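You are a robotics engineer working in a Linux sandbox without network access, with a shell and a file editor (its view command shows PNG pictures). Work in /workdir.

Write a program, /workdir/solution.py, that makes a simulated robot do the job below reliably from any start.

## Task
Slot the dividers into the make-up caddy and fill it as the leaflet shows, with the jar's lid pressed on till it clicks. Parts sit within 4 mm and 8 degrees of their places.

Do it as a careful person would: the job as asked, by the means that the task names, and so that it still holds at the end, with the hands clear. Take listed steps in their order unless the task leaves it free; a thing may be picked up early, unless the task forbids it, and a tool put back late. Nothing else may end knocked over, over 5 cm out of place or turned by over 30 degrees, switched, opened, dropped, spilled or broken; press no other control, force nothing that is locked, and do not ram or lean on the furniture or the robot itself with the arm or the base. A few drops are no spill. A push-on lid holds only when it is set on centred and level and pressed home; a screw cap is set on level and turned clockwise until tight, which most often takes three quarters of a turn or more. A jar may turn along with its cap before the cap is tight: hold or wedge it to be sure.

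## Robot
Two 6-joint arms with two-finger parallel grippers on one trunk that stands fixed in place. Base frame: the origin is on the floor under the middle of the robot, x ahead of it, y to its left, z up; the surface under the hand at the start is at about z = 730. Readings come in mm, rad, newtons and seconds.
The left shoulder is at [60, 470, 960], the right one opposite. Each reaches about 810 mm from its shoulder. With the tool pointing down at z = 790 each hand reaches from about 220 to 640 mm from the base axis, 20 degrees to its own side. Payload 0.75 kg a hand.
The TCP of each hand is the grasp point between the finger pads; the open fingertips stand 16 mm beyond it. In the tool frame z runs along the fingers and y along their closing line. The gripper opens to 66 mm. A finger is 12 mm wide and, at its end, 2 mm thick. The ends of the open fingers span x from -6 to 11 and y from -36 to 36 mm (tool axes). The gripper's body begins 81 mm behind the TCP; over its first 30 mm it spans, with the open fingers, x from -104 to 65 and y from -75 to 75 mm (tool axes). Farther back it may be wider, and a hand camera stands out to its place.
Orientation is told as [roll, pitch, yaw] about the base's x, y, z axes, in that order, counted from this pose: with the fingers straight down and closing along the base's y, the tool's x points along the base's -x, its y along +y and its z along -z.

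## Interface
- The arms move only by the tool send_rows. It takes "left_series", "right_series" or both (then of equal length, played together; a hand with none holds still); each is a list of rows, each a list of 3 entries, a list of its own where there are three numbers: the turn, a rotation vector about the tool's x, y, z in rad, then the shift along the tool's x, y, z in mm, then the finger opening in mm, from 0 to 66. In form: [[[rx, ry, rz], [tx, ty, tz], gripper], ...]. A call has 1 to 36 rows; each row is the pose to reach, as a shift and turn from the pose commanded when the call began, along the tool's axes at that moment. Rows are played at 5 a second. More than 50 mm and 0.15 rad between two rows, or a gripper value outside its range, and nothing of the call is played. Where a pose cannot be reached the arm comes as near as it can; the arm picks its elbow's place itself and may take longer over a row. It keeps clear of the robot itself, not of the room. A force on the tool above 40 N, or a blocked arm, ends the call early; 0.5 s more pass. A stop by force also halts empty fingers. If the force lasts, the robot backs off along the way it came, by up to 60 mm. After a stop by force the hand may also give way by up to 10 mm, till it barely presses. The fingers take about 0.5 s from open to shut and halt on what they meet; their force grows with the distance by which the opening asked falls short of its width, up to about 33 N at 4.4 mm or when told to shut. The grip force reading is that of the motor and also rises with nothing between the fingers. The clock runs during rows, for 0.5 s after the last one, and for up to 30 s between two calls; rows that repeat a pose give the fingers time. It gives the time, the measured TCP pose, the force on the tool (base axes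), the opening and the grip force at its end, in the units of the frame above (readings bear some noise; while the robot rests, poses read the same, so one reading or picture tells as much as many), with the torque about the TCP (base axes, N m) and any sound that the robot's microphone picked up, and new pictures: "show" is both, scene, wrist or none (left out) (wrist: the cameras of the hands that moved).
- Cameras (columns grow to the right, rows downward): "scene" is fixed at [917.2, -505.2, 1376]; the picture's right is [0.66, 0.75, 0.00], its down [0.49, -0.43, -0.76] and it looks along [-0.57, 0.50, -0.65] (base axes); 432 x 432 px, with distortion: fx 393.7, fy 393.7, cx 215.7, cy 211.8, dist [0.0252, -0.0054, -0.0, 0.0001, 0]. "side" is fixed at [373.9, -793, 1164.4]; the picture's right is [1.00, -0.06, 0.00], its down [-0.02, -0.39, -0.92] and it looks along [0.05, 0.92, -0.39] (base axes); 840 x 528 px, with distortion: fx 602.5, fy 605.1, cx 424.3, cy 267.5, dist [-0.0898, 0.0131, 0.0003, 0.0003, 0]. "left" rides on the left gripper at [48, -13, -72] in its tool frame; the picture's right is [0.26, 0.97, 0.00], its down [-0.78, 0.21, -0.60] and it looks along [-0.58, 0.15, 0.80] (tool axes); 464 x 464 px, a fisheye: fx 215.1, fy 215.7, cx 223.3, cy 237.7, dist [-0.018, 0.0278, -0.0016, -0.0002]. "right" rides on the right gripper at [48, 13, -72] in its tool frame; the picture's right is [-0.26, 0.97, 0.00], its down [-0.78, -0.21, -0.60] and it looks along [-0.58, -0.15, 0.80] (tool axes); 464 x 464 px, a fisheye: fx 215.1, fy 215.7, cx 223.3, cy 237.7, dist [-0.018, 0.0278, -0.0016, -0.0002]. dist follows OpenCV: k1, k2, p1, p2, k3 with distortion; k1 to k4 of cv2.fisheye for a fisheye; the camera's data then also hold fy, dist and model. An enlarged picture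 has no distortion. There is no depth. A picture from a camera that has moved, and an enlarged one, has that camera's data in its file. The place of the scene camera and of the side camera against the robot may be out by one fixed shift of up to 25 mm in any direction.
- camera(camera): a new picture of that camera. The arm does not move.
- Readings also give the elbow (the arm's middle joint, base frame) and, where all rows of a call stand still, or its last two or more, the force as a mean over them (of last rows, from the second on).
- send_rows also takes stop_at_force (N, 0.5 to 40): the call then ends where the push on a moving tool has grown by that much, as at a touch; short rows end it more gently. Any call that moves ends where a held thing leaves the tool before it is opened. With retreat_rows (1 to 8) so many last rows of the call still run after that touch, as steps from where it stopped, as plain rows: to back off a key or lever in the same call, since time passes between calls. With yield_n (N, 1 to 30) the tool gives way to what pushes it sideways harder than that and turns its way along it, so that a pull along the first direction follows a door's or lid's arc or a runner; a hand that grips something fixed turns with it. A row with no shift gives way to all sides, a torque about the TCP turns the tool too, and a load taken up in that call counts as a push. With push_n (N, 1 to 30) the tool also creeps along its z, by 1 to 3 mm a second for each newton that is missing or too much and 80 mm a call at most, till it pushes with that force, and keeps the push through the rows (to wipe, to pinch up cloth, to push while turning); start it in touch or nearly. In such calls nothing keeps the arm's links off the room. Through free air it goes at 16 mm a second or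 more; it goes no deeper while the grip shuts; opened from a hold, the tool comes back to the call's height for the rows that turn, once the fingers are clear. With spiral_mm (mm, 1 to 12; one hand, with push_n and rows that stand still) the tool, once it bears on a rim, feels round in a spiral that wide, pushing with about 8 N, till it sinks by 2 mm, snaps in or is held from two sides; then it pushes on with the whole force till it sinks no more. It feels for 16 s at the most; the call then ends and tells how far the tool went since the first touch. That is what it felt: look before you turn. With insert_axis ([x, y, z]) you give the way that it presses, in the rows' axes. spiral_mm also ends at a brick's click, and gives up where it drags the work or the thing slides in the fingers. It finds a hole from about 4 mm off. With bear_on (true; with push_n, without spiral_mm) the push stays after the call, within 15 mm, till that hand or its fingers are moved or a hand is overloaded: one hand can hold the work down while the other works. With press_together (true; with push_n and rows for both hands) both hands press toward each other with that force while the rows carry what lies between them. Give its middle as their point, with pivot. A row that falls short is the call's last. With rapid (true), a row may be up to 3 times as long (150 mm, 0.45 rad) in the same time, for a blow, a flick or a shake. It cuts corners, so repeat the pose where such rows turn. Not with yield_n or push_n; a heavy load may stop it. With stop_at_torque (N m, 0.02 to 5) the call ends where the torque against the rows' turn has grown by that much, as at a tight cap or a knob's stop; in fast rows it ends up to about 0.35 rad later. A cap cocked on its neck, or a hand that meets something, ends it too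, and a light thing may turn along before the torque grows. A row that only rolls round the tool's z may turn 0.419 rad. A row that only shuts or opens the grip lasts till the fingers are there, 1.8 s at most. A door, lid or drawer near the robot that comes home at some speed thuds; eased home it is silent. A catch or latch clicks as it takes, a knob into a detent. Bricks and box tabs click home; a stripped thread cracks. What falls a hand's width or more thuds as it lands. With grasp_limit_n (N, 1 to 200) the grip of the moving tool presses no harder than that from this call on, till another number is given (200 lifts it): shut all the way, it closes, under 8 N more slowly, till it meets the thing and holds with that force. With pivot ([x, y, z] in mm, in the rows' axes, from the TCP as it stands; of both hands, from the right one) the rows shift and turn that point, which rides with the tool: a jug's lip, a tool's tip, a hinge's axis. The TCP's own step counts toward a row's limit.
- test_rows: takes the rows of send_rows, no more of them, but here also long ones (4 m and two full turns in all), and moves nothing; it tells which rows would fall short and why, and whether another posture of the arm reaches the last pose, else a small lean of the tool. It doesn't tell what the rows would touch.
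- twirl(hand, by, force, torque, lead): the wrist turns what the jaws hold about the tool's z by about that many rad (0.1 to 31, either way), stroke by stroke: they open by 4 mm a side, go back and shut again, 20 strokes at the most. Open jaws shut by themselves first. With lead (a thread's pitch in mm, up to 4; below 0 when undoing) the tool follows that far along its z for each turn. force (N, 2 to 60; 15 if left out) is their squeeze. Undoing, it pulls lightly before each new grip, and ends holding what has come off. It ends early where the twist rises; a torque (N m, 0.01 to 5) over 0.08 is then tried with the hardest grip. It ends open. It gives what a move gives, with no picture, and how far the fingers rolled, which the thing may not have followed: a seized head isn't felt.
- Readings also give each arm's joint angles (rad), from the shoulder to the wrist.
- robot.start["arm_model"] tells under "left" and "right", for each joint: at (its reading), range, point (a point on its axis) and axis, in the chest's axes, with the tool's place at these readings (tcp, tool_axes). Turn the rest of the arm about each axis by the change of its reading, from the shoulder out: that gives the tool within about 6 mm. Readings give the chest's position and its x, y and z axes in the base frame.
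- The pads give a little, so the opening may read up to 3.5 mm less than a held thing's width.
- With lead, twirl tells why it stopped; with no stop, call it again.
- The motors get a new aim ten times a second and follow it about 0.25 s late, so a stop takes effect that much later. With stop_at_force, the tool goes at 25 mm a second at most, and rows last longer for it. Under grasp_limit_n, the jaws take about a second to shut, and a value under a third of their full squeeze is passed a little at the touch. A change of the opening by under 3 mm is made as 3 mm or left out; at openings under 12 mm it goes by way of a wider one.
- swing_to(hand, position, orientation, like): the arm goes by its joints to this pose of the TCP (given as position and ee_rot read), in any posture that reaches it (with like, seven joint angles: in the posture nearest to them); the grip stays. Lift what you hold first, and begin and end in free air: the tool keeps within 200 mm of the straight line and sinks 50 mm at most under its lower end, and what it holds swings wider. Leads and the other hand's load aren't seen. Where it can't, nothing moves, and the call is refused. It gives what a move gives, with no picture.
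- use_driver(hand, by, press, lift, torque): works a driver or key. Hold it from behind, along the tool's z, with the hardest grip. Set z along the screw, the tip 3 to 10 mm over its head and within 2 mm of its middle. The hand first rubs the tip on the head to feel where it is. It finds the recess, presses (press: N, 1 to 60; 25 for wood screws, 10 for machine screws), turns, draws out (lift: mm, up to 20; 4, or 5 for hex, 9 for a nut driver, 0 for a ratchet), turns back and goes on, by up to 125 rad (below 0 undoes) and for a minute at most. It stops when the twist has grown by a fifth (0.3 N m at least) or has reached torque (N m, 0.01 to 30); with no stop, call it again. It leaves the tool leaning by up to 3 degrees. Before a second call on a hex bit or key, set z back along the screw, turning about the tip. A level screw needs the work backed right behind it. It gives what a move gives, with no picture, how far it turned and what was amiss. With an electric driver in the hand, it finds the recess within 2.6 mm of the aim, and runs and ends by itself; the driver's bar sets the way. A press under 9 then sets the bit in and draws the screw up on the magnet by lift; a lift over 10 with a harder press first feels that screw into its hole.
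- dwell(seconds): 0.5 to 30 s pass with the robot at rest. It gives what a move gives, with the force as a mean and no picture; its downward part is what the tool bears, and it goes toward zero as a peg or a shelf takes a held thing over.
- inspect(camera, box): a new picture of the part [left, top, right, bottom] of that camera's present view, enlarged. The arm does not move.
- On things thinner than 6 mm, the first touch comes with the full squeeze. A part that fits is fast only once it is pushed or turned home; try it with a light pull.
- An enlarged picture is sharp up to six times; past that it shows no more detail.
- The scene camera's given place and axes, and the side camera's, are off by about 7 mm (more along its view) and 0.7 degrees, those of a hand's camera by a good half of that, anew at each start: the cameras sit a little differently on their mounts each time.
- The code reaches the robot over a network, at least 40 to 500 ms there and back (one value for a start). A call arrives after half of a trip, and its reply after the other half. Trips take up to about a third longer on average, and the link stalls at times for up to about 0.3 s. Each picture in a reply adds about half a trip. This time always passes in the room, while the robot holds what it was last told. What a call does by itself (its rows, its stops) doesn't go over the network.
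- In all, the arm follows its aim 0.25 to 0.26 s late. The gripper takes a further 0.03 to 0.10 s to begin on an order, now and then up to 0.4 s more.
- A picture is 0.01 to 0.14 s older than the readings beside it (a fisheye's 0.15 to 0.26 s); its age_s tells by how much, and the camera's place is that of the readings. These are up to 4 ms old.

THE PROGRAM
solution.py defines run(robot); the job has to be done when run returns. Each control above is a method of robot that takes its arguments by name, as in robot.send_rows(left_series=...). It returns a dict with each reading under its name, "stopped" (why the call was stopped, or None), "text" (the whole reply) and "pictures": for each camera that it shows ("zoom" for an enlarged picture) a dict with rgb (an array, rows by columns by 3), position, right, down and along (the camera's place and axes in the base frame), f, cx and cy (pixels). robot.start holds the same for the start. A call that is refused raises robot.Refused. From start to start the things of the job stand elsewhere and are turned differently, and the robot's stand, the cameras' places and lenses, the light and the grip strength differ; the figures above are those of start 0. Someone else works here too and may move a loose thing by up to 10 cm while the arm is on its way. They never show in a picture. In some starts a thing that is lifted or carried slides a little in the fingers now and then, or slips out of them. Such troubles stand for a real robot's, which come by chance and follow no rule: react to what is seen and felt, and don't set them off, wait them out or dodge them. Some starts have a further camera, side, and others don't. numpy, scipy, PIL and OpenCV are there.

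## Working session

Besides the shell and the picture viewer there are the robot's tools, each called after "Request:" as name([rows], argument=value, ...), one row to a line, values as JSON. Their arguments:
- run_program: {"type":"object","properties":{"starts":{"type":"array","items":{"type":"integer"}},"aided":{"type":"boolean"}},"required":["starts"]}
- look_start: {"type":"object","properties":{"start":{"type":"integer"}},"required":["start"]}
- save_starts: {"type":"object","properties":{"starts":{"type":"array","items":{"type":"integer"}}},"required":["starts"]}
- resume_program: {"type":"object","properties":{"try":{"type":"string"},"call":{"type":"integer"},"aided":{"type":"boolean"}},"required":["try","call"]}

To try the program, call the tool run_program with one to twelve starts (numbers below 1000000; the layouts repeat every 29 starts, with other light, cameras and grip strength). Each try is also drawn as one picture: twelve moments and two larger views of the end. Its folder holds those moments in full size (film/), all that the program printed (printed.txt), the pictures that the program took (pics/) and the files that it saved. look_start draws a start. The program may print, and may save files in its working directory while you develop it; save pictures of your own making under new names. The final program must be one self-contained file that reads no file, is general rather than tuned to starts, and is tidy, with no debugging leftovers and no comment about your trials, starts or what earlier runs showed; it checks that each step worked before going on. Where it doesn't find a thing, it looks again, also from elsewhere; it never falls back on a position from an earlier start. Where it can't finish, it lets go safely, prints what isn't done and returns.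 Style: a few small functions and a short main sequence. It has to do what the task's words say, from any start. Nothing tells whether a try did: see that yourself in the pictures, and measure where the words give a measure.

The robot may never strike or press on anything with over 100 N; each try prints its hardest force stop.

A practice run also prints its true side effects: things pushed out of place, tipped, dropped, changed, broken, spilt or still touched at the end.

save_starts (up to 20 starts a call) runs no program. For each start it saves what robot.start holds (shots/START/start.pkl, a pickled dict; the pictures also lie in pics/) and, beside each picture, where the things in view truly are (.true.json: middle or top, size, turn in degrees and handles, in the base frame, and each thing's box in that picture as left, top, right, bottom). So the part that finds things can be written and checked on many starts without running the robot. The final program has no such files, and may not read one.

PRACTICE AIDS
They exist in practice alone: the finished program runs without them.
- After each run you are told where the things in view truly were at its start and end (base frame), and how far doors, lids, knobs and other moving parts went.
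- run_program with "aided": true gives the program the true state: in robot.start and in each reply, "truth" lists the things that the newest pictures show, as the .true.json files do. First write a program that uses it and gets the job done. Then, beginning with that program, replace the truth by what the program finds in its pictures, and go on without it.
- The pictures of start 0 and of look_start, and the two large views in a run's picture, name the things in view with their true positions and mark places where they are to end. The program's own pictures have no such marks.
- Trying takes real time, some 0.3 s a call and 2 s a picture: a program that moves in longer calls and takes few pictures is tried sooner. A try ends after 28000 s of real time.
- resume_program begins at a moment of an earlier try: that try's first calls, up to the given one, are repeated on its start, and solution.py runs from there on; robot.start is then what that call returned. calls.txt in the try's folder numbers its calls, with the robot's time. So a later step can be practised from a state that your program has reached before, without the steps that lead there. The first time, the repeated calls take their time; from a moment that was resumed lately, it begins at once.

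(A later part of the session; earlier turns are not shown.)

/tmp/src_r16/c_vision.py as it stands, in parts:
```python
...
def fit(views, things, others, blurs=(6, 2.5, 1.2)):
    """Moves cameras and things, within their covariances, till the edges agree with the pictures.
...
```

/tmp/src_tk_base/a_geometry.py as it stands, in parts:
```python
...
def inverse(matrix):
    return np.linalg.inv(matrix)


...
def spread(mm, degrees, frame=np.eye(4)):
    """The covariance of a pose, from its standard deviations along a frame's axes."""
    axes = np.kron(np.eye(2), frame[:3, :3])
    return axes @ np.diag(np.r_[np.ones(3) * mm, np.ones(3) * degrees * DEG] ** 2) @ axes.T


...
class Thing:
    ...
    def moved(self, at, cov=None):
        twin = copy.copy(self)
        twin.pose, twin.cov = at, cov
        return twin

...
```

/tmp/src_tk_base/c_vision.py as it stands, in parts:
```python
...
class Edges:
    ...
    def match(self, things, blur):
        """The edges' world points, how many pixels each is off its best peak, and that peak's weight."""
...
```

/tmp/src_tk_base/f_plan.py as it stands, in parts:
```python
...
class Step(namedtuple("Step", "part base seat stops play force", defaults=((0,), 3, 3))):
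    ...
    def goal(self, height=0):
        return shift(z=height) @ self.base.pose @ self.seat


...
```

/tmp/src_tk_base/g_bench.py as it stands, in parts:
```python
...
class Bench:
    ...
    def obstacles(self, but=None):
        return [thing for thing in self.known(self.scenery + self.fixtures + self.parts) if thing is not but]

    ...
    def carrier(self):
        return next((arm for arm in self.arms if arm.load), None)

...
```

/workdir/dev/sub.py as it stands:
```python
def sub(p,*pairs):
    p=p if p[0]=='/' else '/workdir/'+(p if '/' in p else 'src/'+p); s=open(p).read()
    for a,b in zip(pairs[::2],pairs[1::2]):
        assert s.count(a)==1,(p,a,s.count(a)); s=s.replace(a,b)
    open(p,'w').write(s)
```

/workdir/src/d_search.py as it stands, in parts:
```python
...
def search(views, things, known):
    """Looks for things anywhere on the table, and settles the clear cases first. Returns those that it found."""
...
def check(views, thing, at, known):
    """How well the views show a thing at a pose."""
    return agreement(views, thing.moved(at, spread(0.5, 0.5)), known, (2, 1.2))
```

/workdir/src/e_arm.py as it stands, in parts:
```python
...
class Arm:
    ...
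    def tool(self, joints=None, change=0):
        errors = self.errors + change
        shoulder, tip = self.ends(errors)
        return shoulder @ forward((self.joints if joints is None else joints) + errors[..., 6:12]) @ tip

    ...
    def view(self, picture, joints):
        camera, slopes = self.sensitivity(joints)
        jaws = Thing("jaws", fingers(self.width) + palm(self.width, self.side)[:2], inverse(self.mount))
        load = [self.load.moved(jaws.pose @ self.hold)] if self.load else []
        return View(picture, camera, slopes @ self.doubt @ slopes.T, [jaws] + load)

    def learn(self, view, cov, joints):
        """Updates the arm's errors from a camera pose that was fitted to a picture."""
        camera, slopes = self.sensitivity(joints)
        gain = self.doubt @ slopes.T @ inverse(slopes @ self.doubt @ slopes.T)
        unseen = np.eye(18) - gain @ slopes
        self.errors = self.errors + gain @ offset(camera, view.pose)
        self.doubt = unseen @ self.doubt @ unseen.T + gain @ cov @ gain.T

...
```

```bash
cd /workdir; cat src/f_plan.py src/g_bench.py
```

```text
# ---------------------------------------------------------------- planning

HARD = 9
PADS = np.array([3, 0, 10])
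LEANS = np.arange(-138, 139, 6) * DEG
SWIVELS = np.arange(-18, 19, 6) * DEG
PROFILE = Thing("hand", [plate(solid.corners[:, ::2], (-9, 9), BLACK) for solid in fingers(0)[1:] + palm(0, 1)[1:]])
Grip = namedtuple("Grip", "x z width opening")

GRIPS = {
    "short divider": [Grip(x, 22, 5, 20) for x in (-16, 16, -44, 44)],
    "handle divider": [Grip(x, z, 6, 24) for x, z in ((0, 87), (-38, 82), (38, 82))],
    "cotton pad jar": [Grip(0, z, 54, 66) for z in (44, 14)],
    "toner bottle": [Grip(0, 106, 26, 42), Grip(0, 72, 54, 66), Grip(0, 35, 54, 66)],
    "brush stand": [Grip(0, z, 56, 66) for z in (45, 14)] + [Grip(-3, 47, 56, 66)],
    "jar lid": [Grip(0, 22, 18, 34), Grip(0, 9, 56, 66)],
    "closed jar": [Grip(0, 74.5, 18, 34), Grip(0, 30, 54, 66)],
    "blusher brush": [Grip(0, z, 12, 40) for z in (68, 90, 58, 46, 20)],
    "cold cream jar": [Grip(0, z, 55, 66) for z in (46, 14)],
    "cologne bottle": [Grip(0, 70, 26, 40), Grip(0, 35, 52, 66), Grip(0, 16, 52, 66)],
    "lipstick holder": [Grip(0, z, 58, 66) for z in (44, 14)],
    "gold lipstick": [Grip(0, z, 20, 30) for z in (53, 59, 35, 16)],
}


@cache
def hand_feelers(width, opening, side):
    """Points on the open hand, and on its fingers when shut to a width."""
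    return np.vstack([Thing("hand", [solid]).feelers for solid in fingers(width) + fingers(opening) + palm(opening, side)])


@cache
def grasps(name):
    """All grips and leans in which the hand fits round a part, with the tool's pose on the part."""
    found = []
    for grip in GRIPS[name]:
        tools = shift(grip.x, 0, grip.z) @ turn(y=np.pi - LEANS) @ shift(*-PADS)
        gaps = clearance(apply(tools, hand_feelers(grip.width + 4, grip.opening, 1)), [Thing(name, SHAPES[name])])
        found += [(grip, lean, tool) for lean, tool, gap in zip(LEANS, tools, gaps) if gap > 0.5]
    grips, leans, tools = zip(*found)
    return grips, np.array(leans), np.array(tools)


def swivelled(tools, angle):
    """Tool poses, turned about the vertical through the pads."""
    return nudged(tools @ shift(*PADS), vector(0, 0, 0, 0, 0, angle)) @ shift(*-PADS)


def crowding(gap):
    return np.where(gap > -0.7, 3 / np.maximum(gap, 0.5) + 12 * (0.5 - gap).clip(0), np.inf)


def strain(arm, tools):
    """How near tool poses are to full stretch and to the joints' limits; inf beyond them."""
    joints = arm.solve(tools)
    room = np.minimum(joints - LOWEST, HIGHEST - joints).min(-1)
    _, _, elbow, twist, wrist, roll = np.moveaxis(joints, -1, 0)
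    costs = 0.15 / (np.abs(room) + 0.06) + 0.1 * (twist ** 2 + roll ** 2) + 0.6 / elbow ** 4 + 0.06 / wrist ** 2
    return np.where(room > 0, costs, np.inf)


def effort(arm, tools, grip, out, obstacles):
    """How awkward it is to come to tool poses against a direction; inf where it cannot be done."""
    ways = shift(*np.outer(out, (0, 30, 90)))[:, None] @ tools
    costs = strain(arm, ways).max(0)
    costs[(tools[:, :3, 2] @ out > -0.15) | (np.abs(tools[:, :3, 1] @ out) > 0.55)] = np.inf
    sound = costs < np.inf
    if sound.any() and obstacles:
        points = apply(ways[:2, sound], hand_feelers(grip.width, grip.opening, arm.side))
        costs[sound] += crowding(clearance(points, obstacles).min(0))
    return costs


def passing(giver, takers):
    """How awkward it is for two hands, in these poses on a part, to hold it at once. They must shut the same way."""
    takers, points = inverse(giver) @ takers, np.unique(PROFILE.feelers * (1, 0, 1), axis=0)
    costs = 3 + 4 * crowding(clearance(apply(takers, points), [PROFILE]) - 7) + 5 * (-0.5 - takers[..., 2, 2]).clip(0)
    return np.where(np.abs(takers[..., 1, 1]) > 0.98, costs, np.inf)


@cache
def handovers(name):
    tools = grasps(name)[2]
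    return np.array([passing(tool, turn(z=[0, np.pi])[:, None] @ tools).min(0) for tool in tools])


def free_spots(part, obstacles):
    """Poses on the mat where a part can be stood for a while."""
    poses = shift(*np.mgrid[-320:321:20, -120:121:20].reshape(2, -1))
    standing = [thing for thing in obstacles if thing.name not in ("table", "board")]
    room = clearance(apply(poses, np.outer((8, 25, 60), UP)), standing, 70.0) - part.high[0]
    room -= norm(poses[:, :2, 3] - (0, -100), axis=1) / 10
    spots = []
    while len(spots) < 4 and room.max() > 0 and part.name in STABLE:
        spots.append(poses[room.argmax()])
        room[norm(poses[:, :2, 3] - spots[-1][:2, 3], axis=1) < 70] = 0
    return [spot @ turn(z=angle * DEG) for spot in spots for angle in ((0, 30, 60) if "holder" in part.name else (0,))]


def meeting(arms, tools):
    """A pose in the air where both hands, in these poses on a part, get at it from their own sides."""
    poses = arms[0].base @ shift(460, 0, BOARD_TOP + 270) @ pose(Rotation.random(6000, DICE).as_matrix())
    poses = poses @ shift(*-tools[0][:3, 3])
    costs = 0
    for arm, tool in zip(arms, tools):
        pointing = (inverse(arm.base) @ poses @ tool)[:, :3, 2]
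        costs += effort(arm, poses @ tool, None, arm.outward, []) + pointing @ (0, 3 * arm.side, 1)
    return poses[costs.argmin()]


class Step(namedtuple("Step", "part base seat stops play force", defaults=((0,), 3, 3))):
    """A part's seat on a base; the heights above it of the rim and of further checks; the play; the push home."""

    def goal(self, height=0):
        return shift(z=height) @ self.base.pose @ self.seat


class Route:
    """The easiest way for a step's part: straight to its seat, or changing grip on the mat or in the air."""

    def __init__(self, arms, step, obstacles):
        self.arms, self.step, self.part, self.obstacles = arms, step, step.part, obstacles
        self.grips, leans, self.tools = grasps(self.part.name)
        self.spins, self.spots = spins(self.part.name), None
        unhandy = ((leans - 25 * DEG) / (45 * DEG)) ** 2 + [
            0.2 * GRIPS[self.part.name].index(grip) + (grip.x / 25) ** 2 for grip in self.grips]
        unhandy += DICE.uniform(0, self.part.setbacks, len(leans))
        self.to_go = {arm: self.efforts(arm, step.goal()).min(1) + unhandy for arm in arms}

    def efforts(self, arm, at, out=UP, extra=(), swivel=0):
        """The effort of holding the part at a pose, by grasp and spin."""
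        costs = []
        for grip in dict.fromkeys(self.grips):
            tools = swivelled(at @ self.spins @ self.tools[[one is grip for one in self.grips], None], swivel)
            costs.append(effort(arm, tools.reshape(-1, 4, 4), grip, out, [*self.obstacles, *extra]))
        return np.concatenate(costs).reshape(-1, len(self.spins))

    def add_detours(self):
        poses = free_spots(self.part, self.obstacles)
        tables = [{arm: self.efforts(arm, at).min(1) for arm in self.arms} for at in poses]
        for arm, other in [self.arms, self.arms[::-1]] * 3:
            onward = [3 + min((table[taker] + self.to_go[taker]).min() for taker in self.arms) for table in tables]
            by_air = (handovers(self.part.name) + self.to_go[other]).min(1)
            self.to_go[arm] = np.min([self.to_go[arm], by_air] + [table[arm] + rest for table, rest in zip(tables, onward)], 0)
        self.spots = list(zip(poses, onward))

    def choose(self, offers):
        """The cheapest offer. Detours are weighed only if the straight way is hard."""
        best = min(offers(), key=lambda offer: offer[0])
        if self.spots is None and best[0] > 6:
            self.add_detours()
            return self.choose(offers)
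        return best

    def grasp(self, giver=None):
        """The cost, arm, grip, tool pose on the part and way out for taking it, from a giver if there is one.

        Beside a lying part the fingertips may just touch the ground, and a slim one may be taken askew.
        """
        at, lying = self.part.pose, tilt(self.part.pose) > 1 and not giver
        swivels = SWIVELS if lying and self.part.high[0] < 15 else [0]

        def offers():
            for arm, swivel in itertools.product([arm for arm in self.arms if arm is not giver], swivels):
                out, extra = (arm.outward, [giver.body()]) if giver else (UP, [])
                costs = self.efforts(arm, shift(z=3 * lying) @ at, out, extra, swivel) + self.to_go[arm][:, None]
                costs += passing(inverse(giver.hold), self.spins @ self.tools[:, None]) if giver else 0
                index, spin = np.unravel_index(costs.argmin(), costs.shape)
                tool = swivelled(at @ self.spins[spin] @ self.tools[index], swivel)
                yield costs.min() + 30 * swivel ** 2, arm, self.grips[index], inverse(at) @ tool, out
        return self.choose(offers)

    def next_stop(self, arm, other, toll):
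        """The cost, kind and pose of the next stop for the part in an arm's hand. A detour costs a toll."""
        held = inverse(arm.hold)

        def offers():
            for at, onward in [(self.step.goal(), 0)] + [(at, rest + toll) for at, rest in self.spots or ()]:
                costs = effort(arm, at @ self.spins @ held, arm.grip, UP, self.obstacles)
                yield costs.min() + onward, "spot" if onward else "goal", at @ self.spins[costs.argmin()]
            if self.spots is not None:
                takers = turn(z=np.arctan2(-held[0, 1], held[1, 1]) + [0, np.pi])[:, None] @ self.tools
                costs = passing(held, takers) + self.to_go[other]
                yield costs.min() + toll, "air", meeting((arm, other), (held, takers.reshape(-1, 4, 4)[costs.argmin()]))
        return self.choose(offers)


def rehearse(things, steps):
    """Twins of things, standing as they will after some steps."""
    scene = {thing: thing.moved(thing.pose) for thing in things}
    for step in steps:
        scene[step.part].pose = scene[step.base].pose @ step.seat
    return scene


def difficulty(arms, things, steps):
    """The cost of the last of some steps, once the others are done."""
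    scene, last = rehearse(things, steps[:-1]), steps[-1]
    return Route(arms, last._replace(part=scene.pop(last.part), base=scene[last.base]), [*scene.values()]).grasp()[0]


def clearing(arms, things, board, steps):
    """Steps that first stand aside the parts that would be hard to get at, or in the way, when their turn comes."""
    asides = []
    for count, step in enumerate(steps, 1):
        cost = difficulty(arms, things, asides + steps[:count])
        near = sorted((later.part for later in steps[count:]), key=lambda part: norm(part.centre() - step.part.centre()))
        for part in [step.part, *near[:2], step.part]:
            if cost < HARD or any(aside.part is part for aside in asides):
                continue
            for spot in free_spots(part, [*rehearse(things, asides).values()])[:1]:
                trial = asides + [Step(part, board, spot)]
                first, then = difficulty(arms, things, trial), difficulty(arms, things, trial + steps[:count])
                if first < np.inf and first + then <= cost:
                    asides, cost = trial, then
    return asides


# ---------------------------------------------------------------- the work bench

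LOOKOUTS = np.array([(300, -50, 270), (330, 130, 240), (120, 120, 240), (100, -50, 240)])
WIDE = (14, 8, 4, 2, 1.2)
RACKED = [("short divider", shift(-218) @ turn(z=np.pi / 2)), ("short divider", shift(-268) @ turn(z=np.pi / 2)),
          ("handle divider", shift(-318) @ turn(z=np.pi / 2)), ("blusher brush", shift(325, 115))]
LOOSE = ["toner bottle", "brush stand", "jar lid", "lipstick holder", "cotton pad jar", "cold cream jar",
         "cologne bottle"] + ["gold lipstick"] * 4


def leaflet_steps(tray, parts):
    first, second, handle, brush, toner, stand, lid, holder, jar, cream, cologne, *lipsticks = parts

    def groove(part, side):
        return Step(part, tray, shift(38 * side, 0, 6) @ turn(z=np.pi / 2), (26, 20, 10), 0.7, 12)

    def cell(part, column, row):
        return Step(part, tray, shift(76 * column, 35.5 * row, 6), (36, 28, 8), 1.2)

    return [groove(first, 1), groove(second, -1),
            Step(handle, tray, shift(z=6), (36, 30, 20, 12), 0.7, 12),
            cell(toner, 0, 1), cell(jar, 1, 1), cell(stand, -1, 1),
            Step(lid, jar, shift(z=52.5), (6,), 0.7, 45), Step(brush, stand, shift(z=14), (42, 36, 18), 0.8),
            cell(holder, -1, -1), cell(cream, 1, -1), cell(cologne, 0, -1)] + [
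        Step(lipstick, holder, shift(x, y, 26), (26, 20, 10), 0.6, 6) for lipstick, (x, y) in zip(lipsticks, WELLS)]


def misfit(part, goal):
    """How far a part is from a pose: the largest shift of its lower corners, at the best of its spins."""
    corners = part.moved(pose()).corners().clip(max=(999, 999, 50))
    if len(spins(part.name)) > 4:
        corners = corners * UP
    return norm(apply(part.pose, corners) - apply(goal @ spins(part.name), corners), axis=2).max(1).min()


def leeway(thing):
    """How far a resting thing may lie from where it was last seen."""
    if tilt(thing.pose) > 4 * DEG:
        return spread((1.5, 1.5, 0.5), 1.5)
    size = {"board": 0.01, "socket": 0.01, "tray": 0.6}.get(thing.name, 1.5)
    return spread((size, size, 0.01), (0.01, 0.01, size / 2))


class Bench:
    """Both arms and all that stands on the table, in the board's frame."""

    def __init__(self, robot):
        self.pictures = robot.start["pictures"]
        base = inverse(find_board(self.pictures.values()))
        self.arms = [Arm(robot, name, base) for name in ("left", "right")]
        self.scenery = [Thing(name, SHAPES[name]) for name in ("trunk", "leaflet", "table", "rack")]
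        self.fixtures = [Thing(name, SHAPES[name]) for name in ("board", "tray", "socket")]
        (self.trunk, leaflet, self.table, _), (self.board, self.tray, _) = self.scenery, self.fixtures
        self.trunk.pose, self.tray.pose = base, shift(y=45)
        self.lost = [leaflet] + [Thing(name, SHAPES[name]) for name in LOOSE]
        self.parts = [Thing(name, SHAPES[name], at) for name, at in RACKED] + self.lost[1:]
        self.steps = leaflet_steps(self.tray, self.parts)
        self.task, self.seated, self.haunts, self.close_ups = self.steps[0], {}, {}, []
        self.first_shots = [(arm, self.pictures[arm.name], arm.joints) for arm in self.arms]

    def calibrate(self, shots):
        """Finds the board, the cameras' mounts, the arms' errors and the robot's trunk for the first time."""
        self.trunk.pose = inverse(find_board([*self.pictures.values()] + [picture for _, picture, _ in shots]))
        for arm in self.arms:
            arm.base = self.trunk.pose
            arm.find_mount([picture for taker, picture, _ in shots if taker is arm])
        views = []
        for arm, picture, joints in shots:
            arm.doubt = arm.doubt + FIRST_DOUBT / 10
            views.append(self.register(arm, picture, joints, WIDE)[0])
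        left, right = [arm.ends(arm.errors)[0][:2, 3] for arm in self.arms]
        self.trunk.pose = shift(*(left + right) / 2, -BOARD_TOP) @ turn(z=np.arctan2(*(right - left) * (1, -1))) @ shift(-60)
        self.trunk.cov = spread((8, 0.1, 0.1), (0.01, 0.01, 1), self.trunk.pose)
        fit(views, [self.trunk], [self.table, self.board], WIDE[1:])

    def known(self, things):
        """Those of some things that rest at a known place."""
        return [thing for thing in things if thing not in self.lost + [arm.load for arm in self.arms]]

    def obstacles(self, but=None):
        return [thing for thing in self.known(self.scenery + self.fixtures + self.parts) if thing is not but]

    def other(self, arm):
        return self.arms[arm is self.arms[0]]

    def carrier(self):
        return next((arm for arm in self.arms if arm.load), None)

    def place(self, step):
        """Where a step's part belongs in the tray, even if the part that it sits in is a little off."""
        return self.seated[step.base].goal() @ step.seat if step.base in self.seated else step.goal()

    def undone(self):
        """The steps whose part is not in its place. A part that bears others is judged, and slid, by way of them."""
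        bases = [step.base for step in self.seated.values()]
        return [step for step in self.steps if self.seated.get(step.part) is not step or step.part in self.lost
                or step.part not in bases and misfit(step.part, self.place(step)) > 3.4]

    def close_jar(self, arm):
        """Makes one part, with one step, of the jar and the lid that has clicked onto it."""
        lid, jar, seat = self.task[:3]
        arm.load, arm.hold = Thing("closed jar", SHAPES["closed jar"], jar.pose), arm.hold @ inverse(seat)
        self.task, self.haunts[arm.load] = self.seated.pop(jar)._replace(part=arm.load), [jar.pose]
        self.parts = [arm.load if part is jar else part for part in self.parts if part is not lid]
        self.steps = [self.task if step.part is jar else step for step in self.steps if step.part is not lid]

    def register(self, arm, picture, joints, blurs=(7, 3, 1.2)):
        """Fits a picture's camera and the resting things that it shows. Returns the view and each thing's match.

        Where they fit badly, it tries again with the camera and the tray somewhat elsewhere.
        """
        other, things, options = self.other(arm), self.known(self.fixtures + self.parts), []
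        cover = self.known(self.scenery) + [other.body()] + ([other.load.moved(other.tool() @ other.hold)] if other.load else [])
        for attempt in range(5):
            view, shove = arm.view(picture, joints), shift(*DICE.normal(0, 5, 2) * (attempt > 1))
            view.pose = nudged(view.pose, DICE.multivariate_normal(np.zeros(6), view.cov) * (attempt > 1))
            twins = [thing.moved(shove @ thing.pose if thing in (self.tray, *self.seated) else thing.pose, leeway(thing))
                     for thing in things]
            matches = dict(zip(things + [arm], fit([view], twins, cover, WIDE if attempt else blurs).values()))
            options.append((matches[arm].share - 0.02 * bool(attempt), view, twins, matches))
            if matches[arm].share < 0.57:
                arm.forget(1)
            elif matches[self.tray].share > 0.65 or matches[self.tray].count < 80:
                break
        share, view, twins, matches = max(options, key=lambda option: option[0])
        if share < 0.55:
            return arm.view(picture, joints), matches
        arm.learn(view, matches[arm].cov, joints)
        view.cov = 4 * matches[arm].cov
        for thing, twin in zip(things, twins):
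            if matches[thing].share > 0.45 and matches[thing].count > 20:
                thing.pose = twin.pose
        for part, step in self.seated.items():
            part.pose = step.goal() if step.play < 1 else part.pose
        return view, matches

    def tour(self):
        """Pictures from above the whole table, each time from somewhat different places."""
        shots = []
        for arm in self.arms:
            self.park(self.other(arm))
            arm.opening = 0 if arm.load else 66
            for point in LOOKOUTS * (-arm.side, 1, 1) + DICE.uniform(-25, 25, (4, 3)) * (1, 1, 0):
                self.travel(arm, arm.over(point))
                shots.append((arm, arm.snap(), arm.joints))
        self.park(arm)
        return shots

    def survey(self):
        """Checks that all things are where they were, and looks for those that are not, in up to three tours."""
        views, self.close_ups = self.close_ups, []
        for least in (0.6, 0.5, 0.35):
            views, shots = views[-4:], self.first_shots + self.tour()
            if self.first_shots:
                self.first_shots = []
                self.calibrate(shots)
            for arm, picture, joints in shots:
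                arm.forget(1)
                views.append(self.register(arm, picture, joints, (4, 2, 1.2))[0])
            for thing in self.known([self.tray] + self.parts):
                match = check(views, thing, thing.pose, self.obstacles(thing))
                if match.share < (0.3 if thing in self.seated else 0.45) and match.count > 30:
                    self.lost.append(thing)
                    self.haunts[thing] = [thing.pose]
            if self.recover(views, least):
                return

    def recover(self, views, least):
        """Looks for lost things, first where they used to be. Returns whether all are found."""
        for thing in list(self.lost):
            for at in [self.seated[thing].goal()] if thing in self.seated else self.haunts.get(thing, ()):
                if check(views, thing, at, self.obstacles()).share > least:
                    thing.pose = at
                    self.lost.remove(thing)
                    break
        for thing in search(views, self.lost, self.obstacles()) if self.lost else ():
            self.lost.remove(thing)
            self.seated.pop(thing, None)
        return not self.lost

    def look(self, arm):
        return self.register(arm, arm.snap(), arm.joints)

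    def examine(self, arm, part):
        """Finds a part's whole pose, as seen from one arm and checked from the other, also where it has slid."""
        other, carrier, (own, _) = self.other(arm), self.carrier(), self.look(arm)
        tool = (carrier or arm).tool()
        start = tool @ carrier.hold if carrier else part.pose
        second, _ = self.register(other, other.zoom(part.moved(start).corners()), other.joints)
        second.cov, own.cov = second.cov + spread(0.3, 0.03), spread(1e-3, 1e-4)
        own.riders, second.riders, best = (), (), (-1, None)
        cover = self.obstacles(part) + [arm.body(), other.body()]
        for size in np.linspace(0, 1, 20 if carrier else 1) ** 0.5:
            slide = DICE.normal(0, size, 6) * (6, 0, 8, 0, 0.3, 0)
            slid = tool @ nudged(shift(*PADS), slide) @ shift(*-PADS) @ inverse(tool) @ start
            twin = part.moved(slid, spread((2, 1, 2), (0.7, 3, 0.7), tool))
            share = fit([copy.copy(own), copy.copy(second)], [twin], cover, (8, 4, 2, 1.2))[twin].share
            best = max(best, (share - 0.04 * bool(size), twin.pose), key=lambda option: option[0])
            if best[0] > 0.68:
                break
        if not part.passes(best[0], 0.35):
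            raise Trouble(f"the {part.name} cannot be made out")
        part.pose = best[1]
        if carrier:
            carrier.hold = inverse(tool) @ part.pose

    def watch(self, arm, tool):
        """Brings the other arm's camera to where it sees best this arm's load at a tool pose. Returns its matches."""
        watcher, part = self.other(arm), arm.load.moved(tool @ arm.hold)
        x, y, _ = part.centre() - apply(watcher.base, watcher.shoulder[:3, 3])
        heading, lean = np.mgrid[-45:46:15, 30:61:15].reshape(2, -1) * DEG
        tools = (shift(*part.centre()) @ turn(z=np.arctan2(y, x) + heading) @ turn(y=-lean)
                 @ shift(z=220) @ turn(y=np.pi + 12 * DEG) @ shift(x=-30))
        watcher.opening, watcher.exit = 66, watcher.outward
        costs = strain(watcher, tools) + (35 - self.clearance(watcher, tools))
        cover = self.obstacles() + [arm.body().moved(tool)]
        for index, eye in enumerate((tools @ watcher.mount)[:, :3, 3]):
            lines = apply(part.pose, part.feelers) - eye
            hidden = trace(cover, eye, unit(lines))[0] < norm(lines, axis=1)
            costs[index] += 4 * hidden.mean() - 1.5 * abs(unit(lines[0]) @ tool[:3, 1])
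        self.travel(watcher, watcher.solve(tools[costs.argmin()]))
        return self.look(watcher)[1]

    def clearance(self, arm, tools):
        """How clear a hand and its load are of everything else at some tool poses."""
        points = hand_feelers(arm.opening, arm.opening, arm.side)
        if arm.load:
            points = np.vstack([hand_feelers(arm.grip.width, arm.grip.opening, arm.side), apply(arm.hold, arm.load.feelers)])
        other = self.other(arm)
        return clearance(apply(tools, points), self.obstacles() + [other.body()] + [other.load] * bool(other.load), 35.0)

    def travel(self, arm, goal):
        """Goes to some joint angles, on a way that is high enough to keep clear of everything."""
        ends, options = arm.tool(np.array([arm.aim, goal])), []
        for level in range(60, 341, 40):
            stops = [arm.aim, *arm.solve(shift(z=(level - ends[:, 2, 3]).clip(0)) @ ends).clip(LOWEST, HIGHEST), goal]
            path = np.vstack([np.linspace(a, b, int(14 * np.abs(b - a).max()) + 2)[1:] for a, b in zip(stops, stops[1:])])
            options.append((((35 - self.clearance(arm, arm.tool(path))) ** 3).sum() + 2 * level, path))
        arm.follow(min(options, key=lambda option: option[0])[1], FAST)
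        arm.settle()

    def park(self, arm):
        home = arm.over(LOOKOUTS[0] * (-arm.side, 1, 1) if arm.load else apply(arm.base, (300, 450 * arm.side, 1030)))
        if norm(home - arm.aim) > 0.3:
            self.travel(arm, home)

    def standoff(self, arm, tool, out):
        """The nearest pose along a way out at which the hand and its load are well clear."""
        tools = shift(*np.outer(out, np.arange(20, 141, 10))) @ tool
        return tools[np.r_[self.clearance(arm, tools[:-1]) > 16, True].argmax()]

    def retreat(self, arm):
        arm.line(self.standoff(arm, arm.tool(), arm.exit), BRISK)
```

```bash
cd /workdir; cat src/h_skills.py src/i_main.py; cat dev/z_dev.py
```

```text
# ---------------------------------------------------------------- skills

def proud(part, goal):
    """How far each corner of a part stands above where it would be at a pose."""
    return (part.corners() - part.moved(goal).corners())[:, 2]


def past_fingers(tool, out):
    """The direction nearest to a way out in which open fingers slide past what is between them."""
    return unit(out - tool[:3, 1] * (out @ tool[:3, 1]))


def let_go(bench, arm, out):
    arm.load, arm.exit = None, past_fingers(arm.tool(), out)
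    arm.set_jaws(arm.grip.opening)
    bench.retreat(arm)


def sight(bench, arm, part, least):
    """Looks at the part that is to be taken, and returns how far it is from where it was expected."""
    expected = part.pose
    if bench.carrier():
        bench.examine(arm, part)
    else:
        view, matches = bench.look(arm)
        if matches[part].count > 20 and not part.passes(matches[part].share, least):
            bench.close_ups = [view]
            raise Trouble(f"the {part.name} is not where it was")
    return misfit(part, expected)


def reach(bench, route):
    """Brings open fingers round a part. Returns the arm, and the point of the part that it is to pinch."""
    part, giver = route.part, bench.carrier()
    for _ in range(3):
        cost, arm, grip, grasp, out = route.grasp(giver)
        if cost == np.inf:
            raise Trouble(f"no hand can get at the {part.name}")
        if not giver:
            bench.park(bench.other(arm))
        arm.grip, arm.opening, arm.exit = grip, grip.opening, past_fingers(part.pose @ grasp, out)
        bench.travel(arm, arm.solve(bench.standoff(arm, part.pose @ grasp, arm.exit)))
        if sight(bench, arm, part, 0.4) < 6:
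            break
    arm.approach(shift(*-10 * arm.exit) @ bench.standoff(arm, part.pose @ grasp, arm.exit), arm.exit, 1.5)
    arm.line(part.pose @ grasp, BRISK)
    sight(bench, arm, part, 0.25)
    if norm(offset(arm.tool(), part.pose @ grasp)[:3]) > 2:
        arm.settle(0.7)
        arm.approach(part.pose @ grasp, arm.exit, 1.5)
    return arm, apply(grasp, PADS)


def squared(hold, pinch):
    """A part's pose in the hand, once the fingers have centred a point of it and turned it flat against their pads."""
    point, axis = apply(hold, pinch), hold[:3, 2]
    return shift(*point * (1, 0, 1)) @ turn(*np.cross(axis, unit(axis * (1, 0, 1)))) @ shift(*-point) @ hold


def take(bench, route):
    """Takes hold of a part where it rests, or out of the other hand."""
    part, giver, (arm, pinch) = route.part, bench.carrier(), reach(bench, route)
    hold = inverse(arm.tool()) @ part.pose
    arm.set_jaws(0)
    if not arm.grips():
        raise Trouble(f"the fingers shut to {arm.width} mm on the {part.name}")
    arm.load, arm.exit, arm.hold = part, UP, squared(hold, pinch)
    bench.seated.pop(part, None)
    if giver:
        let_go(bench, giver, giver.outward)
        bench.park(giver)
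    else:
        bench.haunts[part] = part.pose, route.step.goal()


def lower(arm, target, force, clicks=False):
    """Lowers the load to a pose, and pushes harder, up to a force, till it is there or has clicked."""
    tool = target @ inverse(arm.hold)
    arm.line(tool, SLOW)
    for push in range(3, force + 1, 3):
        if arm.force[2] > 33 or (arm.load.clicked if clicks else arm.tool()[2, 3] < tool[2, 3] + 2):
            break
        arm.push(push)


def enter(bench, arm, step):
    """Lines the load up over its seat and feeds it in. Returns whether it got past the rim."""
    rim, *stops = step.stops
    arm.approach(step.goal(rim + 3) @ inverse(arm.hold), UP, 2)
    bench.examine(arm, step.part)
    if misfit(step.part, step.goal(rim + 3)) > step.play:
        arm.approach(step.goal(rim + 3) @ inverse(arm.hold), UP, step.play)
    for height in stops:
        lower(arm, step.goal(height), 3)
        bench.examine(arm, step.part)
        if proud(step.part, step.goal(height)).max() > 3.2 + step.play or misfit(step.part, step.goal(height)) > 12:
            return False
        arm.settle(0.5)
    return True


def press_home(bench, arm, step):
    """Takes the load down to the bottom of its seat. Returns whether it is seen, or for the lid heard, to be home."""
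    clicks = step.part.name == "jar lid"
    for tolerance in (1.5, 3):
        lower(arm, step.goal(-1), step.force, clicks)
        arm.push(0)
        if clicks:
            return step.part.clicked
        bench.examine(arm, step.part)
        if proud(step.part, step.goal()).mean() < tolerance:
            return True
    return False


def centre(bench, arm, step):
    """Slides the seated load, and with it what it sits in, to its very place."""
    for _ in range(4):
        if "divider" in arm.load.name or misfit(arm.load, bench.place(step)) < max(1.6, step.play):
            return
        arm.settle(0.7)
        arm.line(shift(*(bench.place(step) - arm.load.pose)[:3, 3]) @ arm.tool(), SLOW)
        bench.examine(arm, arm.load)
        if step.base in bench.seated:
            step.base.pose = shift(*(arm.load.pose - step.goal())[:2, 3]) @ step.base.pose


def put(bench, arm, step):
    """Feeds the load into its seat, and tries afresh where it catches."""
    for _ in range(6):
        if enter(bench, arm, step) and press_home(bench, arm, step):
            return
        arm.line(step.goal(step.stops[0] + 10) @ inverse(arm.hold), BRISK)
        arm.settle()
    raise Trouble(f"the {step.part.name} does not go into its place")


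def leave(bench, arm, step):
    """Lets go of a seated part and checks that it has stayed."""
    let_go(bench, arm, UP)
    bench.examine(arm, step.part)
    if misfit(step.part, step.goal()) > 6:
        raise Trouble(f"the {step.part.name} has not stayed in its place")
    middle = shift(*step.part.middle)
    step.part.pose = upright(step.part.pose @ middle) @ inverse(middle)
    step.part.pose[2, 3] = step.goal()[2, 3]
    bench.seated[step.part] = step


def carry(bench, route):
    """Brings the load into its seat, by way of the mat or the other hand where need be."""
    part = route.part
    bench.retreat(bench.carrier())
    for leg in range(8):
        arm = bench.carrier()
        cost, kind, at = route.next_stop(arm, bench.other(arm), 3 * leg)
        if cost == np.inf:
            break
        bench.park(bench.other(arm))
        if kind == "air":
            bench.travel(arm, arm.solve(at @ inverse(arm.hold)))
            bench.look(arm)
            part.pose = arm.tool() @ arm.hold
            take(bench, route)
            continue
        step = route.step if kind == "goal" else Step(part, bench.board, at)
        arm.hold = arm.hold @ inverse(at) @ step.goal()
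        at_rim = step.goal(step.stops[0]) @ inverse(arm.hold)
        bench.travel(arm, arm.solve(bench.standoff(arm, at_rim, UP)))
        base = bench.watch(arm, at_rim)[step.base]
        if base.count > 50 and not part.passes(base.share, 0.3):
            raise Trouble(f"the {step.base.name} is not where it was")
        bench.examine(arm, part)
        if norm(offset(at_rim, step.goal(step.stops[0]) @ inverse(arm.hold))[:3]) > 5:
            continue
        put(bench, arm, step)
        if kind == "goal":
            return
        leave(bench, arm, step)
        take(bench, route)
        bench.retreat(bench.carrier())
    raise Trouble(f"no way was found for the {part.name}")


def move(bench, step):
    """Takes a part to its seat. One that is in its seat already is only pressed home and centred."""
    bench.task, part = step, step.part
    if part in bench.lost or step.base in bench.lost:
        raise Trouble(f"the {part.name} or its place is not to be seen")
    route = Route(bench.arms, step, bench.obstacles(part))
    if not bench.carrier():
        take(bench, route)
    part.pose = bench.carrier().tool() @ bench.carrier().hold
    sunk = misfit(part, step.goal()) < 15 and abs((part.pose - step.goal())[2, 3]) < 3
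    if sunk:
        bench.watch(bench.carrier(), bench.carrier().tool())
    if not (sunk and press_home(bench, bench.carrier(), step)):
        carry(bench, route)
    if part.clicked:
        bench.close_jar(bench.carrier())
        bench.examine(bench.carrier(), bench.task.part)
    centre(bench, bench.carrier(), bench.task)
    leave(bench, bench.carrier(), bench.task)


def complete(bench, step):
    """Does one step, and takes hold again where the part has come to rest off its place."""
    for tolerance in (2.5, 3, 3):
        move(bench, step)
        step = bench.task
        if misfit(step.part, bench.place(step)) < max(tolerance, 2 * step.play):
            return


def take_stock(bench):
    """Notes what the hands still hold, gets them clear, and looks over the table."""
    for arm in sorted((arm for arm in bench.arms if arm.grip), key=lambda arm: bool(arm.load)):
        arm.set_jaws(arm.opening)
        if arm.load and arm.load.clicked:
            bench.close_jar(arm)
        if arm.load and not arm.grips(66):
            bench.lost.append(arm.load)
            arm.load = None
        if arm.opening == 0 and not arm.load:
            arm.set_jaws(arm.grip.opening)
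        bench.retreat(arm)
    bench.survey()


# ---------------------------------------------------------------- the job

PASSES = 12


def plan(bench):
    things, steps = bench.obstacles(), bench.undone()
    in_sight = [step for step in steps if step.part in things and step.base in things]
    return clearing(bench.arms, things, bench.board, in_sight) + steps


def give_up(bench):
    """Puts back what a hand still holds, gets the hands clear, and tells what is not done."""
    with suppress(Trouble):
        take_stock(bench)
        if bench.carrier():
            part = bench.carrier().load
            move(bench, Step(part, bench.board, bench.haunts[part][0], (36, 28, 8)))
        for arm in bench.arms:
            bench.park(arm)
    print("Not done:", ", ".join(step.part.name for step in bench.undone()) or "the last check")


def run(robot):
    bench = Bench(robot)
    for _ in range(PASSES):
        try:
            take_stock(bench)
            if not bench.undone():
                print("The caddy is complete.")
                return
            if bench.carrier():
                complete(bench, bench.task)
            for step in plan(bench):
                complete(bench, step)
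        except Trouble as trouble:
            print("Setback:", trouble)
            bench.task.part.setbacks += 1
    give_up(bench)


# ================= development harness =================
import pickle, os, traceback
cv2.setNumThreads(1)
np.set_printoptions(precision=1, suppress=True, linewidth=220)
class Dev: quiet=False; costs=''; text=''; calls=0; log=None; rec=None; t=0; pics=0; truth=None; overlay=True; bench=None
def say(*a): Dev.quiet or print(f'[{Dev.calls} {Dev.t:.0f}s c{time.process_time():.0f}]',*a,file=Dev.log,flush=True)
def short(t): return t.name.replace('cotton ','').replace('cold ','').replace('lipstick holder','holder').replace('brush stand','stand').replace('jar lid','lid').split()[0][:5]
def six(o): return f'{o[:3]}{o[3:]/DEG}'
class Recorder:
    def __init__(s,robot):
        s.robot=robot; s.start=robot.start; s.Refused=robot.Refused; s.keep('start',{},robot.start)
    def keep(s,name,kw,r):
        Dev.text=r['text']; Dev.t=r.get('time_s',Dev.t); Dev.truth=r.get('truth',Dev.truth)
        if Dev.rec:
            d=dict(r); d['pictures']={k:{**{a:b for a,b in p.items() if a!='rgb'},'png':cv2.imencode('.png',p['rgb'])[1]} for k,p in r.get('pictures',{}).items()}
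            pickle.dump((name,kw,d),Dev.rec); Dev.rec.flush()
    def __getattr__(s,name):
        def call(**kw):
            r=getattr(s.robot,name)(**kw); Dev.calls+=1; s.keep(name,kw,r); return r
        return call
def wrap(owner,name,after=None,before=None):
    f=owner[name] if isinstance(owner,dict) else getattr(owner,name)
    def g(*a,**k):
        pre=before(*a,**k) if before else None
        r=f(*a,**k)
        if after: after(r,pre,*a,**k)
        return r
    owner.__setitem__(name,g) if isinstance(owner,dict) else setattr(owner,name,g)
def overlay(view,things,others,tag):
    if not Dev.overlay: return
    k=2 if view.fisheye else 1; im=cv2.resize(view.rgb,None,fx=k,fy=k,interpolation=cv2.INTER_CUBIC)
    e=Edges(view,things,others,3); p,m,w=e.match(things,0.9)
    for u,ww in zip(e.pixels,w): cv2.circle(im,tuple((((u+.5)*k-.5)*16).round().astype(int).tolist()),20,(0,255,0) if ww>0.12 else (255,0,0),-1,cv2.LINE_AA,4)
    os.makedirs('ov',exist_ok=True); cv2.imwrite(f'ov/{Dev.calls}{tag}.jpg',im[...,::-1])
def _sent(r,pre,arm,commands):
    extra=[l for l in Dev.text.split('\n') if not l.startswith(('time_s','left_','right_','chest','left joints','right joints'))]
    say(f'   {arm.name[0]} {len(commands)}r at',arm.tool()[:3,3],'off',six(offset(arm.tool(arm.aim),arm.tool())),'F',np.array(arm.force),'w',arm.width,*extra)
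wrap(Arm,'send',_sent)
def _reg(r,pre,b,arm,picture,joints,*blurs):
    v,m=r; m={t:x for t,x in m.items() if t is not arm}; cam,poses=pre; n=sum(x.count for x in m.values()); sh=sum(x.share*(x.count+1) for x in m.values())/(n+1)
    mv=lambda t:offset(poses[t],t.pose)[:3]
    say(f'  look {arm.name[0]}{"" if v.fisheye else " zoom"} {sh:.2f}/{n}',six(offset(cam,v.pose)),' '.join(f'{short(t)} {m[t].share:.2f}/{m[t].count}'+(str(mv(t)) if norm(mv(t))>1.2 else '') for t in m if m[t].count>15 and (m[t].share<.6 or norm(mv(t))>1.2)))
    if joints is arm.joints: overlay(v,list(m),b.known(b.scenery),'')
wrap(Bench,'register',_reg,lambda b,arm,p,j,*bl:(arm.tool(j)@arm.mount,{t:t.pose for t in b.fixtures+b.parts}))
def _exam(r,pre,b,arm,part):
    (own,second),m=next(((a[0],r) for a,r in Dev.fits if a[1][0].pose is part.pose)); start=pre; ms=[f'{x.share:.2f}/{x.count}' for x in m.values()]
    say('  exam',*ms[1:],six(offset(start,part.pose)),'part at',part.pose[:3,3],'tilt',part.pose[:2,2]/DEG,'yaw %.1f'%(np.arctan2(part.pose[1,0],part.pose[0,0])/DEG))
    for v,tag in ((own,'a'),(second,'b')): overlay(v,list({part,*b.known(b.fixtures+b.parts)}),b.known(b.scenery)+[a.body() for a in b.arms],tag)
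wrap(Bench,'examine',_exam,lambda b,arm,part:b.carrier().tool()@b.carrier().hold if b.carrier() else part.pose)
import collections; Dev.fits=collections.deque(maxlen=21); wrap(globals(),'fit',lambda r,pre,*a:Dev.fits.append((a,r)))
wrap(Bench,'survey',lambda r,pre,b,*a:say('SURVEY lost',[t.name for t in b.lost],' '.join(f'{short(t)}{t.pose[:3,3].round().astype(int)}'+(f't{tilt(t.pose)/DEG:.0f}' if tilt(t.pose)>.03 else '') for t in b.parts+b.scenery[1:2]+[b.tray])))
wrap(Route,'grasp',lambda r,pre,R,*a:say(f' grasp {R.part.name} cost {r[0]:.1f}',r[1].name,r[2],'lean %.0f'%np.degrees(np.arctan2(-r[3][2,0],-r[3][2,2]))))
wrap(Route,'next_stop',lambda r,pre,R,*a:say(f' next {r[1]} cost {r[0]:.1f}',r[2][:3,3]))
class Saver(pickle.Pickler):
    def persistent_id(s,o): return 'ROBOT' if isinstance(o,Recorder) else o.__name__ if isinstance(o,type) and globals().get(o.__name__) is o else None
def _move(b,step):
    Dev.bench=b; say('MOVE',step.part.name,'to',step.base.name)
    with open(f'state{Dev.calls}.pkl','wb') as f: Saver(f).dump(b)
wrap(globals(),'move',lambda r,pre,b,step:say('DONE',b.task.part.name,'in',b.task.base.name,(inverse(b.task.goal())@b.task.part.pose)[:3,3],'tray',b.tray.pose[:2,3]),_move)
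wrap(globals(),'check',lambda r,pre,v,t,at,k:say('  check',short(t),at[:3,3],f'{r.share:.2f}/{r.count}') if r.share<.65 else 0)
wrap(globals(),'enter',lambda r,pre,*a:say(' ENTER',r))
wrap(globals(),'press_home',lambda r,pre,*a:say(' HOME',r))
def _quiet(*a): Dev.quiet=True
def _planned(r,pre,*a): Dev.quiet=False; say('PLAN',*[short(s.part)+('^' if s.base.name=='board' else '') for s in r],Dev.costs); Dev.costs=''
wrap(globals(),'plan',_planned,_quiet)
def _diff(r,pre,arms,things,steps): Dev.costs+=f" {short(steps[-1].part)}{'^' if steps[-1].base.name=='board' else ''}:{r:.1f}"
wrap(globals(),'difficulty',_diff)
def _trouble(s,why): say('TROUBLE',why); Exception.__init__(s,why)
Trouble.__init__=_trouble
def load_state(path,robot):
    class Loader(pickle.Unpickler):
        def persistent_load(s,n): return robot if n=='ROBOT' else globals()[n]
    b=Loader(open(path,'rb')).load()
    for t in b.scenery+b.fixtures+b.parts: at=t.pose; t.__dict__.clear() if False else None; t.__dict__.pop('skin',0); t.__dict__.pop('feelers',0); t.__init__(t.name,SHAPES[t.name],at)
    return b
real_run=run
def run(robot,record=True):
    Dev.log=Dev.log or open('log.txt','w'); Dev.rec=open('rec.pkl','wb') if record else None
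    robot=Recorder(robot)
    if RESUME:
        def init(b,robot): b.__dict__.update(load_state(RESUME,robot).__dict__)
        Bench.__init__=init; Dev.calls=int(RESUME.split('state')[-1][:-4])
    try: real_run(robot)
    except Exception: say(traceback.format_exc()); print(traceback.format_exc()[-600:])
    print(f'calls {Dev.calls} t {Dev.t:.0f} cpu {time.process_time():.0f}')
```

```bash
cd /workdir/dev; cat sub.py; python - <<'E'
from sub import sub
sub('g_bench.py','DICE.multivariate_normal(np.zeros(6), view.cov) * (attempt > 1))','DICE.multivariate_normal(np.zeros(6), view.cov, check_valid="ignore") * (attempt > 1))',
'''                if match.share < (0.3 if thing in self.seated else 0.45) and match.count > 30:
''','''                if match.share < (0.3 if thing in self.seated else 0.75 if thing.setbacks else 0.45) and match.count > 30:
''',
'''    def recover(self, views, least):
        """Looks for lost things, first where they used to be. Returns whether all are found."""
        for thing in list(self.lost):
            for at in [self.seated[thing].goal()] if thing in self.seated else self.haunts.get(thing, ()):
                if check(views, thing, at, self.obstacles()).share > least:
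                    thing.pose = at
                    self.lost.remove(thing)
                    break
        for thing in search(views, self.lost, self.obstacles()) if self.lost else ():
            self.lost.remove(thing)
            self.seated.pop(thing, None)
        return not self.lost
''','''    def revisit(self, views, thing, least):
        """Looks for a lost thing where it used to be."""
        for at in [self.seated[thing].goal()] if thing in self.seated else self.haunts.get(thing, ()):
            if check(views, thing, at, self.obstacles()).share > least:
                thing.pose = at
                self.lost.remove(thing)
                return

    def recover(self, views, least):
        """Looks for lost things at their old places, then anywhere, then less strictly at those. Returns whether all are found."""
        for thing in list(self.lost):
            self.revisit(views, thing, least if thing in self.seated else 0.75)
        for thing in search(views, self.lost, self.obstacles()) if self.lost else ():
            self.lost.remove(thing)
            self.seated.pop(thing, None)
        for thing in list(self.lost):
            self.revisit(views, thing, least)
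        return not self.lost
''')
E
cat sb.py; cat trackall.sh; cat track.py; ls /tmp/sc | wc -l; cat /tmp/LY
```

```text
def sub(p,*pairs):
    p=p if p[0]=='/' else '/workdir/'+(p if '/' in p else 'src/'+p); s=open(p).read()
    for a,b in zip(pairs[::2],pairs[1::2]):
        assert s.count(a)==1,(p,a,s.count(a)); s=s.replace(a,b)
    open(p,'w').write(s)
"""python sb.py PATTERN... : search benchmark on cached surveys. SEEDS=n HALF=0/1 EXTRA=name (an absent thing)"""
from mkcases import *
cv2.setNumThreads(1)
def bench(tag,seed):
    b,views,tr=load(tag); lab.DICE=np.random.default_rng(seed+1); calls.clear(); t0=time.time(); o=''
    extra=[Thing(n,SHAPES[n]) for n in os.environ.get('EXTRA','').split(',') if n]
    b.lost+=[t for t in b.parts+b.fixtures if t.name in os.environ.get('HIDE','').split(',') and t not in b.lost]
    if not b.lost+extra: return ''
    found=search(views,b.lost+extra,b.obstacles()); mer={a[1]:r[1] for a,r in calls}
    for t in b.lost+extra:
        if t in extra and t not in found: o+=f' ({t.name[:5]} {mer[t]:.2f})'
        elif t not in found: o+=f' {t.name[:9]} MISSED {mer[t]:.2f}'
        elif t.name!='leaflet':
            d,tl=min((norm(c-t.centre()),tl) for n,c,tl in tr+[(t.name,np.ones(3)*999,0)] if n.endswith(t.name))
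            if d>5 or abs(tl-tilt(t.pose)/DEG)>5: o+=f' WRONG {t.name[:9]} {t.pose[:3,3].round()} d{d:.0f} t{tilt(t.pose)/DEG:.0f}/{tl} {mer[t]:.2f}'
    return o+f' [{min([mer[t] for t in found]+[9]):.2f} {time.time()-t0:.0f}s] |'
calls=spy('find')
if __name__=='__main__':
    T=[t for p in sys.argv[1:] for t in tags() if re.search(p,t)]
    for tag in T[int(os.environ.get('HALF',0))::2 if 'HALF' in os.environ else 1]:
        o=''.join(bench(tag,s) for s in range(int(os.environ.get('SEED0',0)),int(os.environ.get('SEEDS',1))))
        if o: print(tag,o,flush=True)
#!/bin/bash
# trackall.sh TAG : frozen copy of src
rm -rf /tmp/src_tk_$1 /tmp/tk_$1_0*; cp -r ${2:-/workdir/src} /tmp/src_tk_$1; cd /workdir/dev; export SRC=/tmp/src_tk_$1 N=24
python track.py $1 018_start129 018_start120 015_start110 & python track.py $1 018_start134 018_start132 018_start126 018_start137; wait
"""python track.py TAG RUN... : replays each move with the current code; tray error and part-vs-tray error at every look -> /tmp/tk_TAG_RUN.pkl"""
from st import *
import re
class Rep:
    class Refused(Exception): pass
    def __init__(s,run): s.R=records(run); s.start=unpack(s.R[0][2]); s.i=0
    def send_rows(s,**kw):
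        R=s.R; (k,rows),=kw.items(); j=s.i+1
        while R[j][0]=='send_rows':
            if k in R[j][1] and R[j][1][k][0][2]==rows[0][2]: s.i=j; break
            j+=1
        return next(R[j][2] for j in range(s.i,0,-1) if R[j][0]=='send_rows')
    def pic(s,name,camera):
        R=s.R
        while R[s.i+1][0]=='send_rows':
            s.i+=1; [a.read(R[s.i][2]) for a in s.b.arms if a.name+'_series' in R[s.i][1]]
        s.i+=1; assert R[s.i][0]==name and R[s.i][1]['camera']==camera; return unpack(R[s.i][2])
    def camera(s,camera): return s.pic('camera',camera)
    def inspect(s,camera,box): return s.pic('inspect',camera)
def moves(run):
    for m in re.finditer(r'^\[(\d+) .*MOVE (.*) to (.*)',open(f'/workdir/runs/{run}/log.txt').read(),re.M):
        if m[3]!='board': yield int(m[1]),m[2]
def step_of(b,name): return [s for s in b.steps if s.part.name==name and (s.part not in b.seated or s.part.name not in ('short divider','gold lipstick'))][0]
if __name__=='__main__':
  reg,exa=Bench.register,Bench.examine
  Bench.travel=lambda b,arm,goal: arm.follow(np.array([goal]),400)
  def true(name,near):
    cs=[apply(Bi,np.array(t['centre'])) for t in T.R[T.i][2].get('truth',[]) if t['name']==name]
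    if cs: last[name]=min(cs,key=lambda c:norm(c-near))
    return last[name] if cs or name=='caddy tray' else None
  def register(b,arm,*a):
    v,m=reg(b,arm,*a); ds=[m[t] for t in m if 'divider' in t.name and t in b.seated]
    out.append(('reg',T.i,v.fisheye,(b.tray.centre()-true('caddy tray',0))[:2],m[b.tray].share,m[b.tray].count,sum(d.share*d.count for d in ds),sum(d.count for d in ds))); return v,m
  def examine(b,arm,part):
    exa(b,arm,part); c=true(part.name,part.centre())
    if c is not None and norm(c[:2]-(0,45))<130: out.append(('exa',T.i,part.name,part.centre()-c-(b.tray.centre()-true('caddy tray',0))*(1,1,0),bool(b.carrier())))
  Bench.register,Bench.examine=register,examine
  for run in sys.argv[2:]:
    T=Rep(run); out=[]; last={'caddy tray':np.array([0,45,16.])}; Bi=inverse(true_board(T.start['truth'])); true('caddy tray',0); bad=0
    for n,name in list(moves(run))[:int(os.environ.get('N',16))]:
        T.i=n; T.b=b=state(run,n,T)
        try: move(b,step_of(b,name))
        except (AssertionError,Trouble,IndexError): bad+=1
    pickle.dump(out,open(f'/tmp/tk_{sys.argv[1]}_{run}.pkl','wb'))
108
start4_[1-9]|start5_(268|319)|start7_[1-9]|100_[1-9]|97_[67]|123_[1-9]|143_[1-9]
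```

```bash
cd /workdir/dev; rm -rf /tmp/src_j; cp -r ../src /tmp/src_j; python - <<'E'
from sub import sub
sub('/tmp/src_j/g_bench.py','''        part.pose = best[1]
        if carrier:
            carrier.hold = inverse(tool) @ part.pose
''','''        twin, own.cov = part.moved(best[1], twin.cov), doubt
        matches = fit([own, second], [twin], cover, (2, 1.2))
        arm.learn(own, matches[own].cov / 4, arm.joints)
        part.pose = twin.pose
        if carrier:
            carrier.hold = inverse(carrier.tool()) @ part.pose
''','''        second.cov, own.cov = second.cov + spread(0.3, 0.03), spread(1e-3, 1e-4)
''','''        second.cov, own.cov, doubt = second.cov + spread(0.3, 0.03), spread(1e-3, 1e-4), own.cov
''')
E
(time ./trackall.sh j /tmp/src_j) 2>&1 | tail -4; python trackrep.py base j
```

```text
real	7m20.950s
user	12m40.594s
sys	0m11.280s
base 2805 2750 tray 1.19 1.99 2.38 4.37 | share 0.878 div 0.704 | held 0.97 1.51 2.19 3.69 | left 0.82 1.20 1.48 1.66 | z 1.51 1.05 1.76 37.43
     134:701 gold li 37.6 129:347 short d 3.7 132:67 short d 3.5 129:373 short d 3.5 129:357 short d 3.4 126:281 brush s 3.3
j 2802 2750 tray 1.19 2.01 2.43 4.04 | share 0.878 div 0.704 | held 0.91 1.36 2.04 2.71 | left 0.86 1.23 1.72 2.56 | z 0.63 0.99 1.58 2.20
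     126:254 brush s 3.4 126:281 brush s 3.4 126:269 brush s 3.1 129:373 short d 2.9 129:347 short d 2.9 132:67 short d 2.8
```

```bash
cd /workdir/dev; (SEEDS=3 python sb.py '137_0' 'start3_0' '108_0' > /tmp/o1.txt 2>&1 &) ; time python fake.py 7 2>&1 | tail -5; cat /tmp/o1.txt
```

```text
The caddy is complete.
calls 545 t 830 cpu 238
018_start137_0  toner bot MISSED 0.69 [0.91 27s] | [0.90 22s] | [0.93 20s] |
013_start3_0  [0.89 19s] | [0.88 19s] | [0.89 21s] |
015_start108_0  toner bot MISSED 0.24 [0.73 34s] | toner bot MISSED 0.24 gold lips MISSED 0.52 [0.85 27s] | toner bot MISSED 0.39 gold lips MISSED 0.55 [0.80 30s] |
real	4m7.695s
user	3m49.372s
sys	0m8.956s
```

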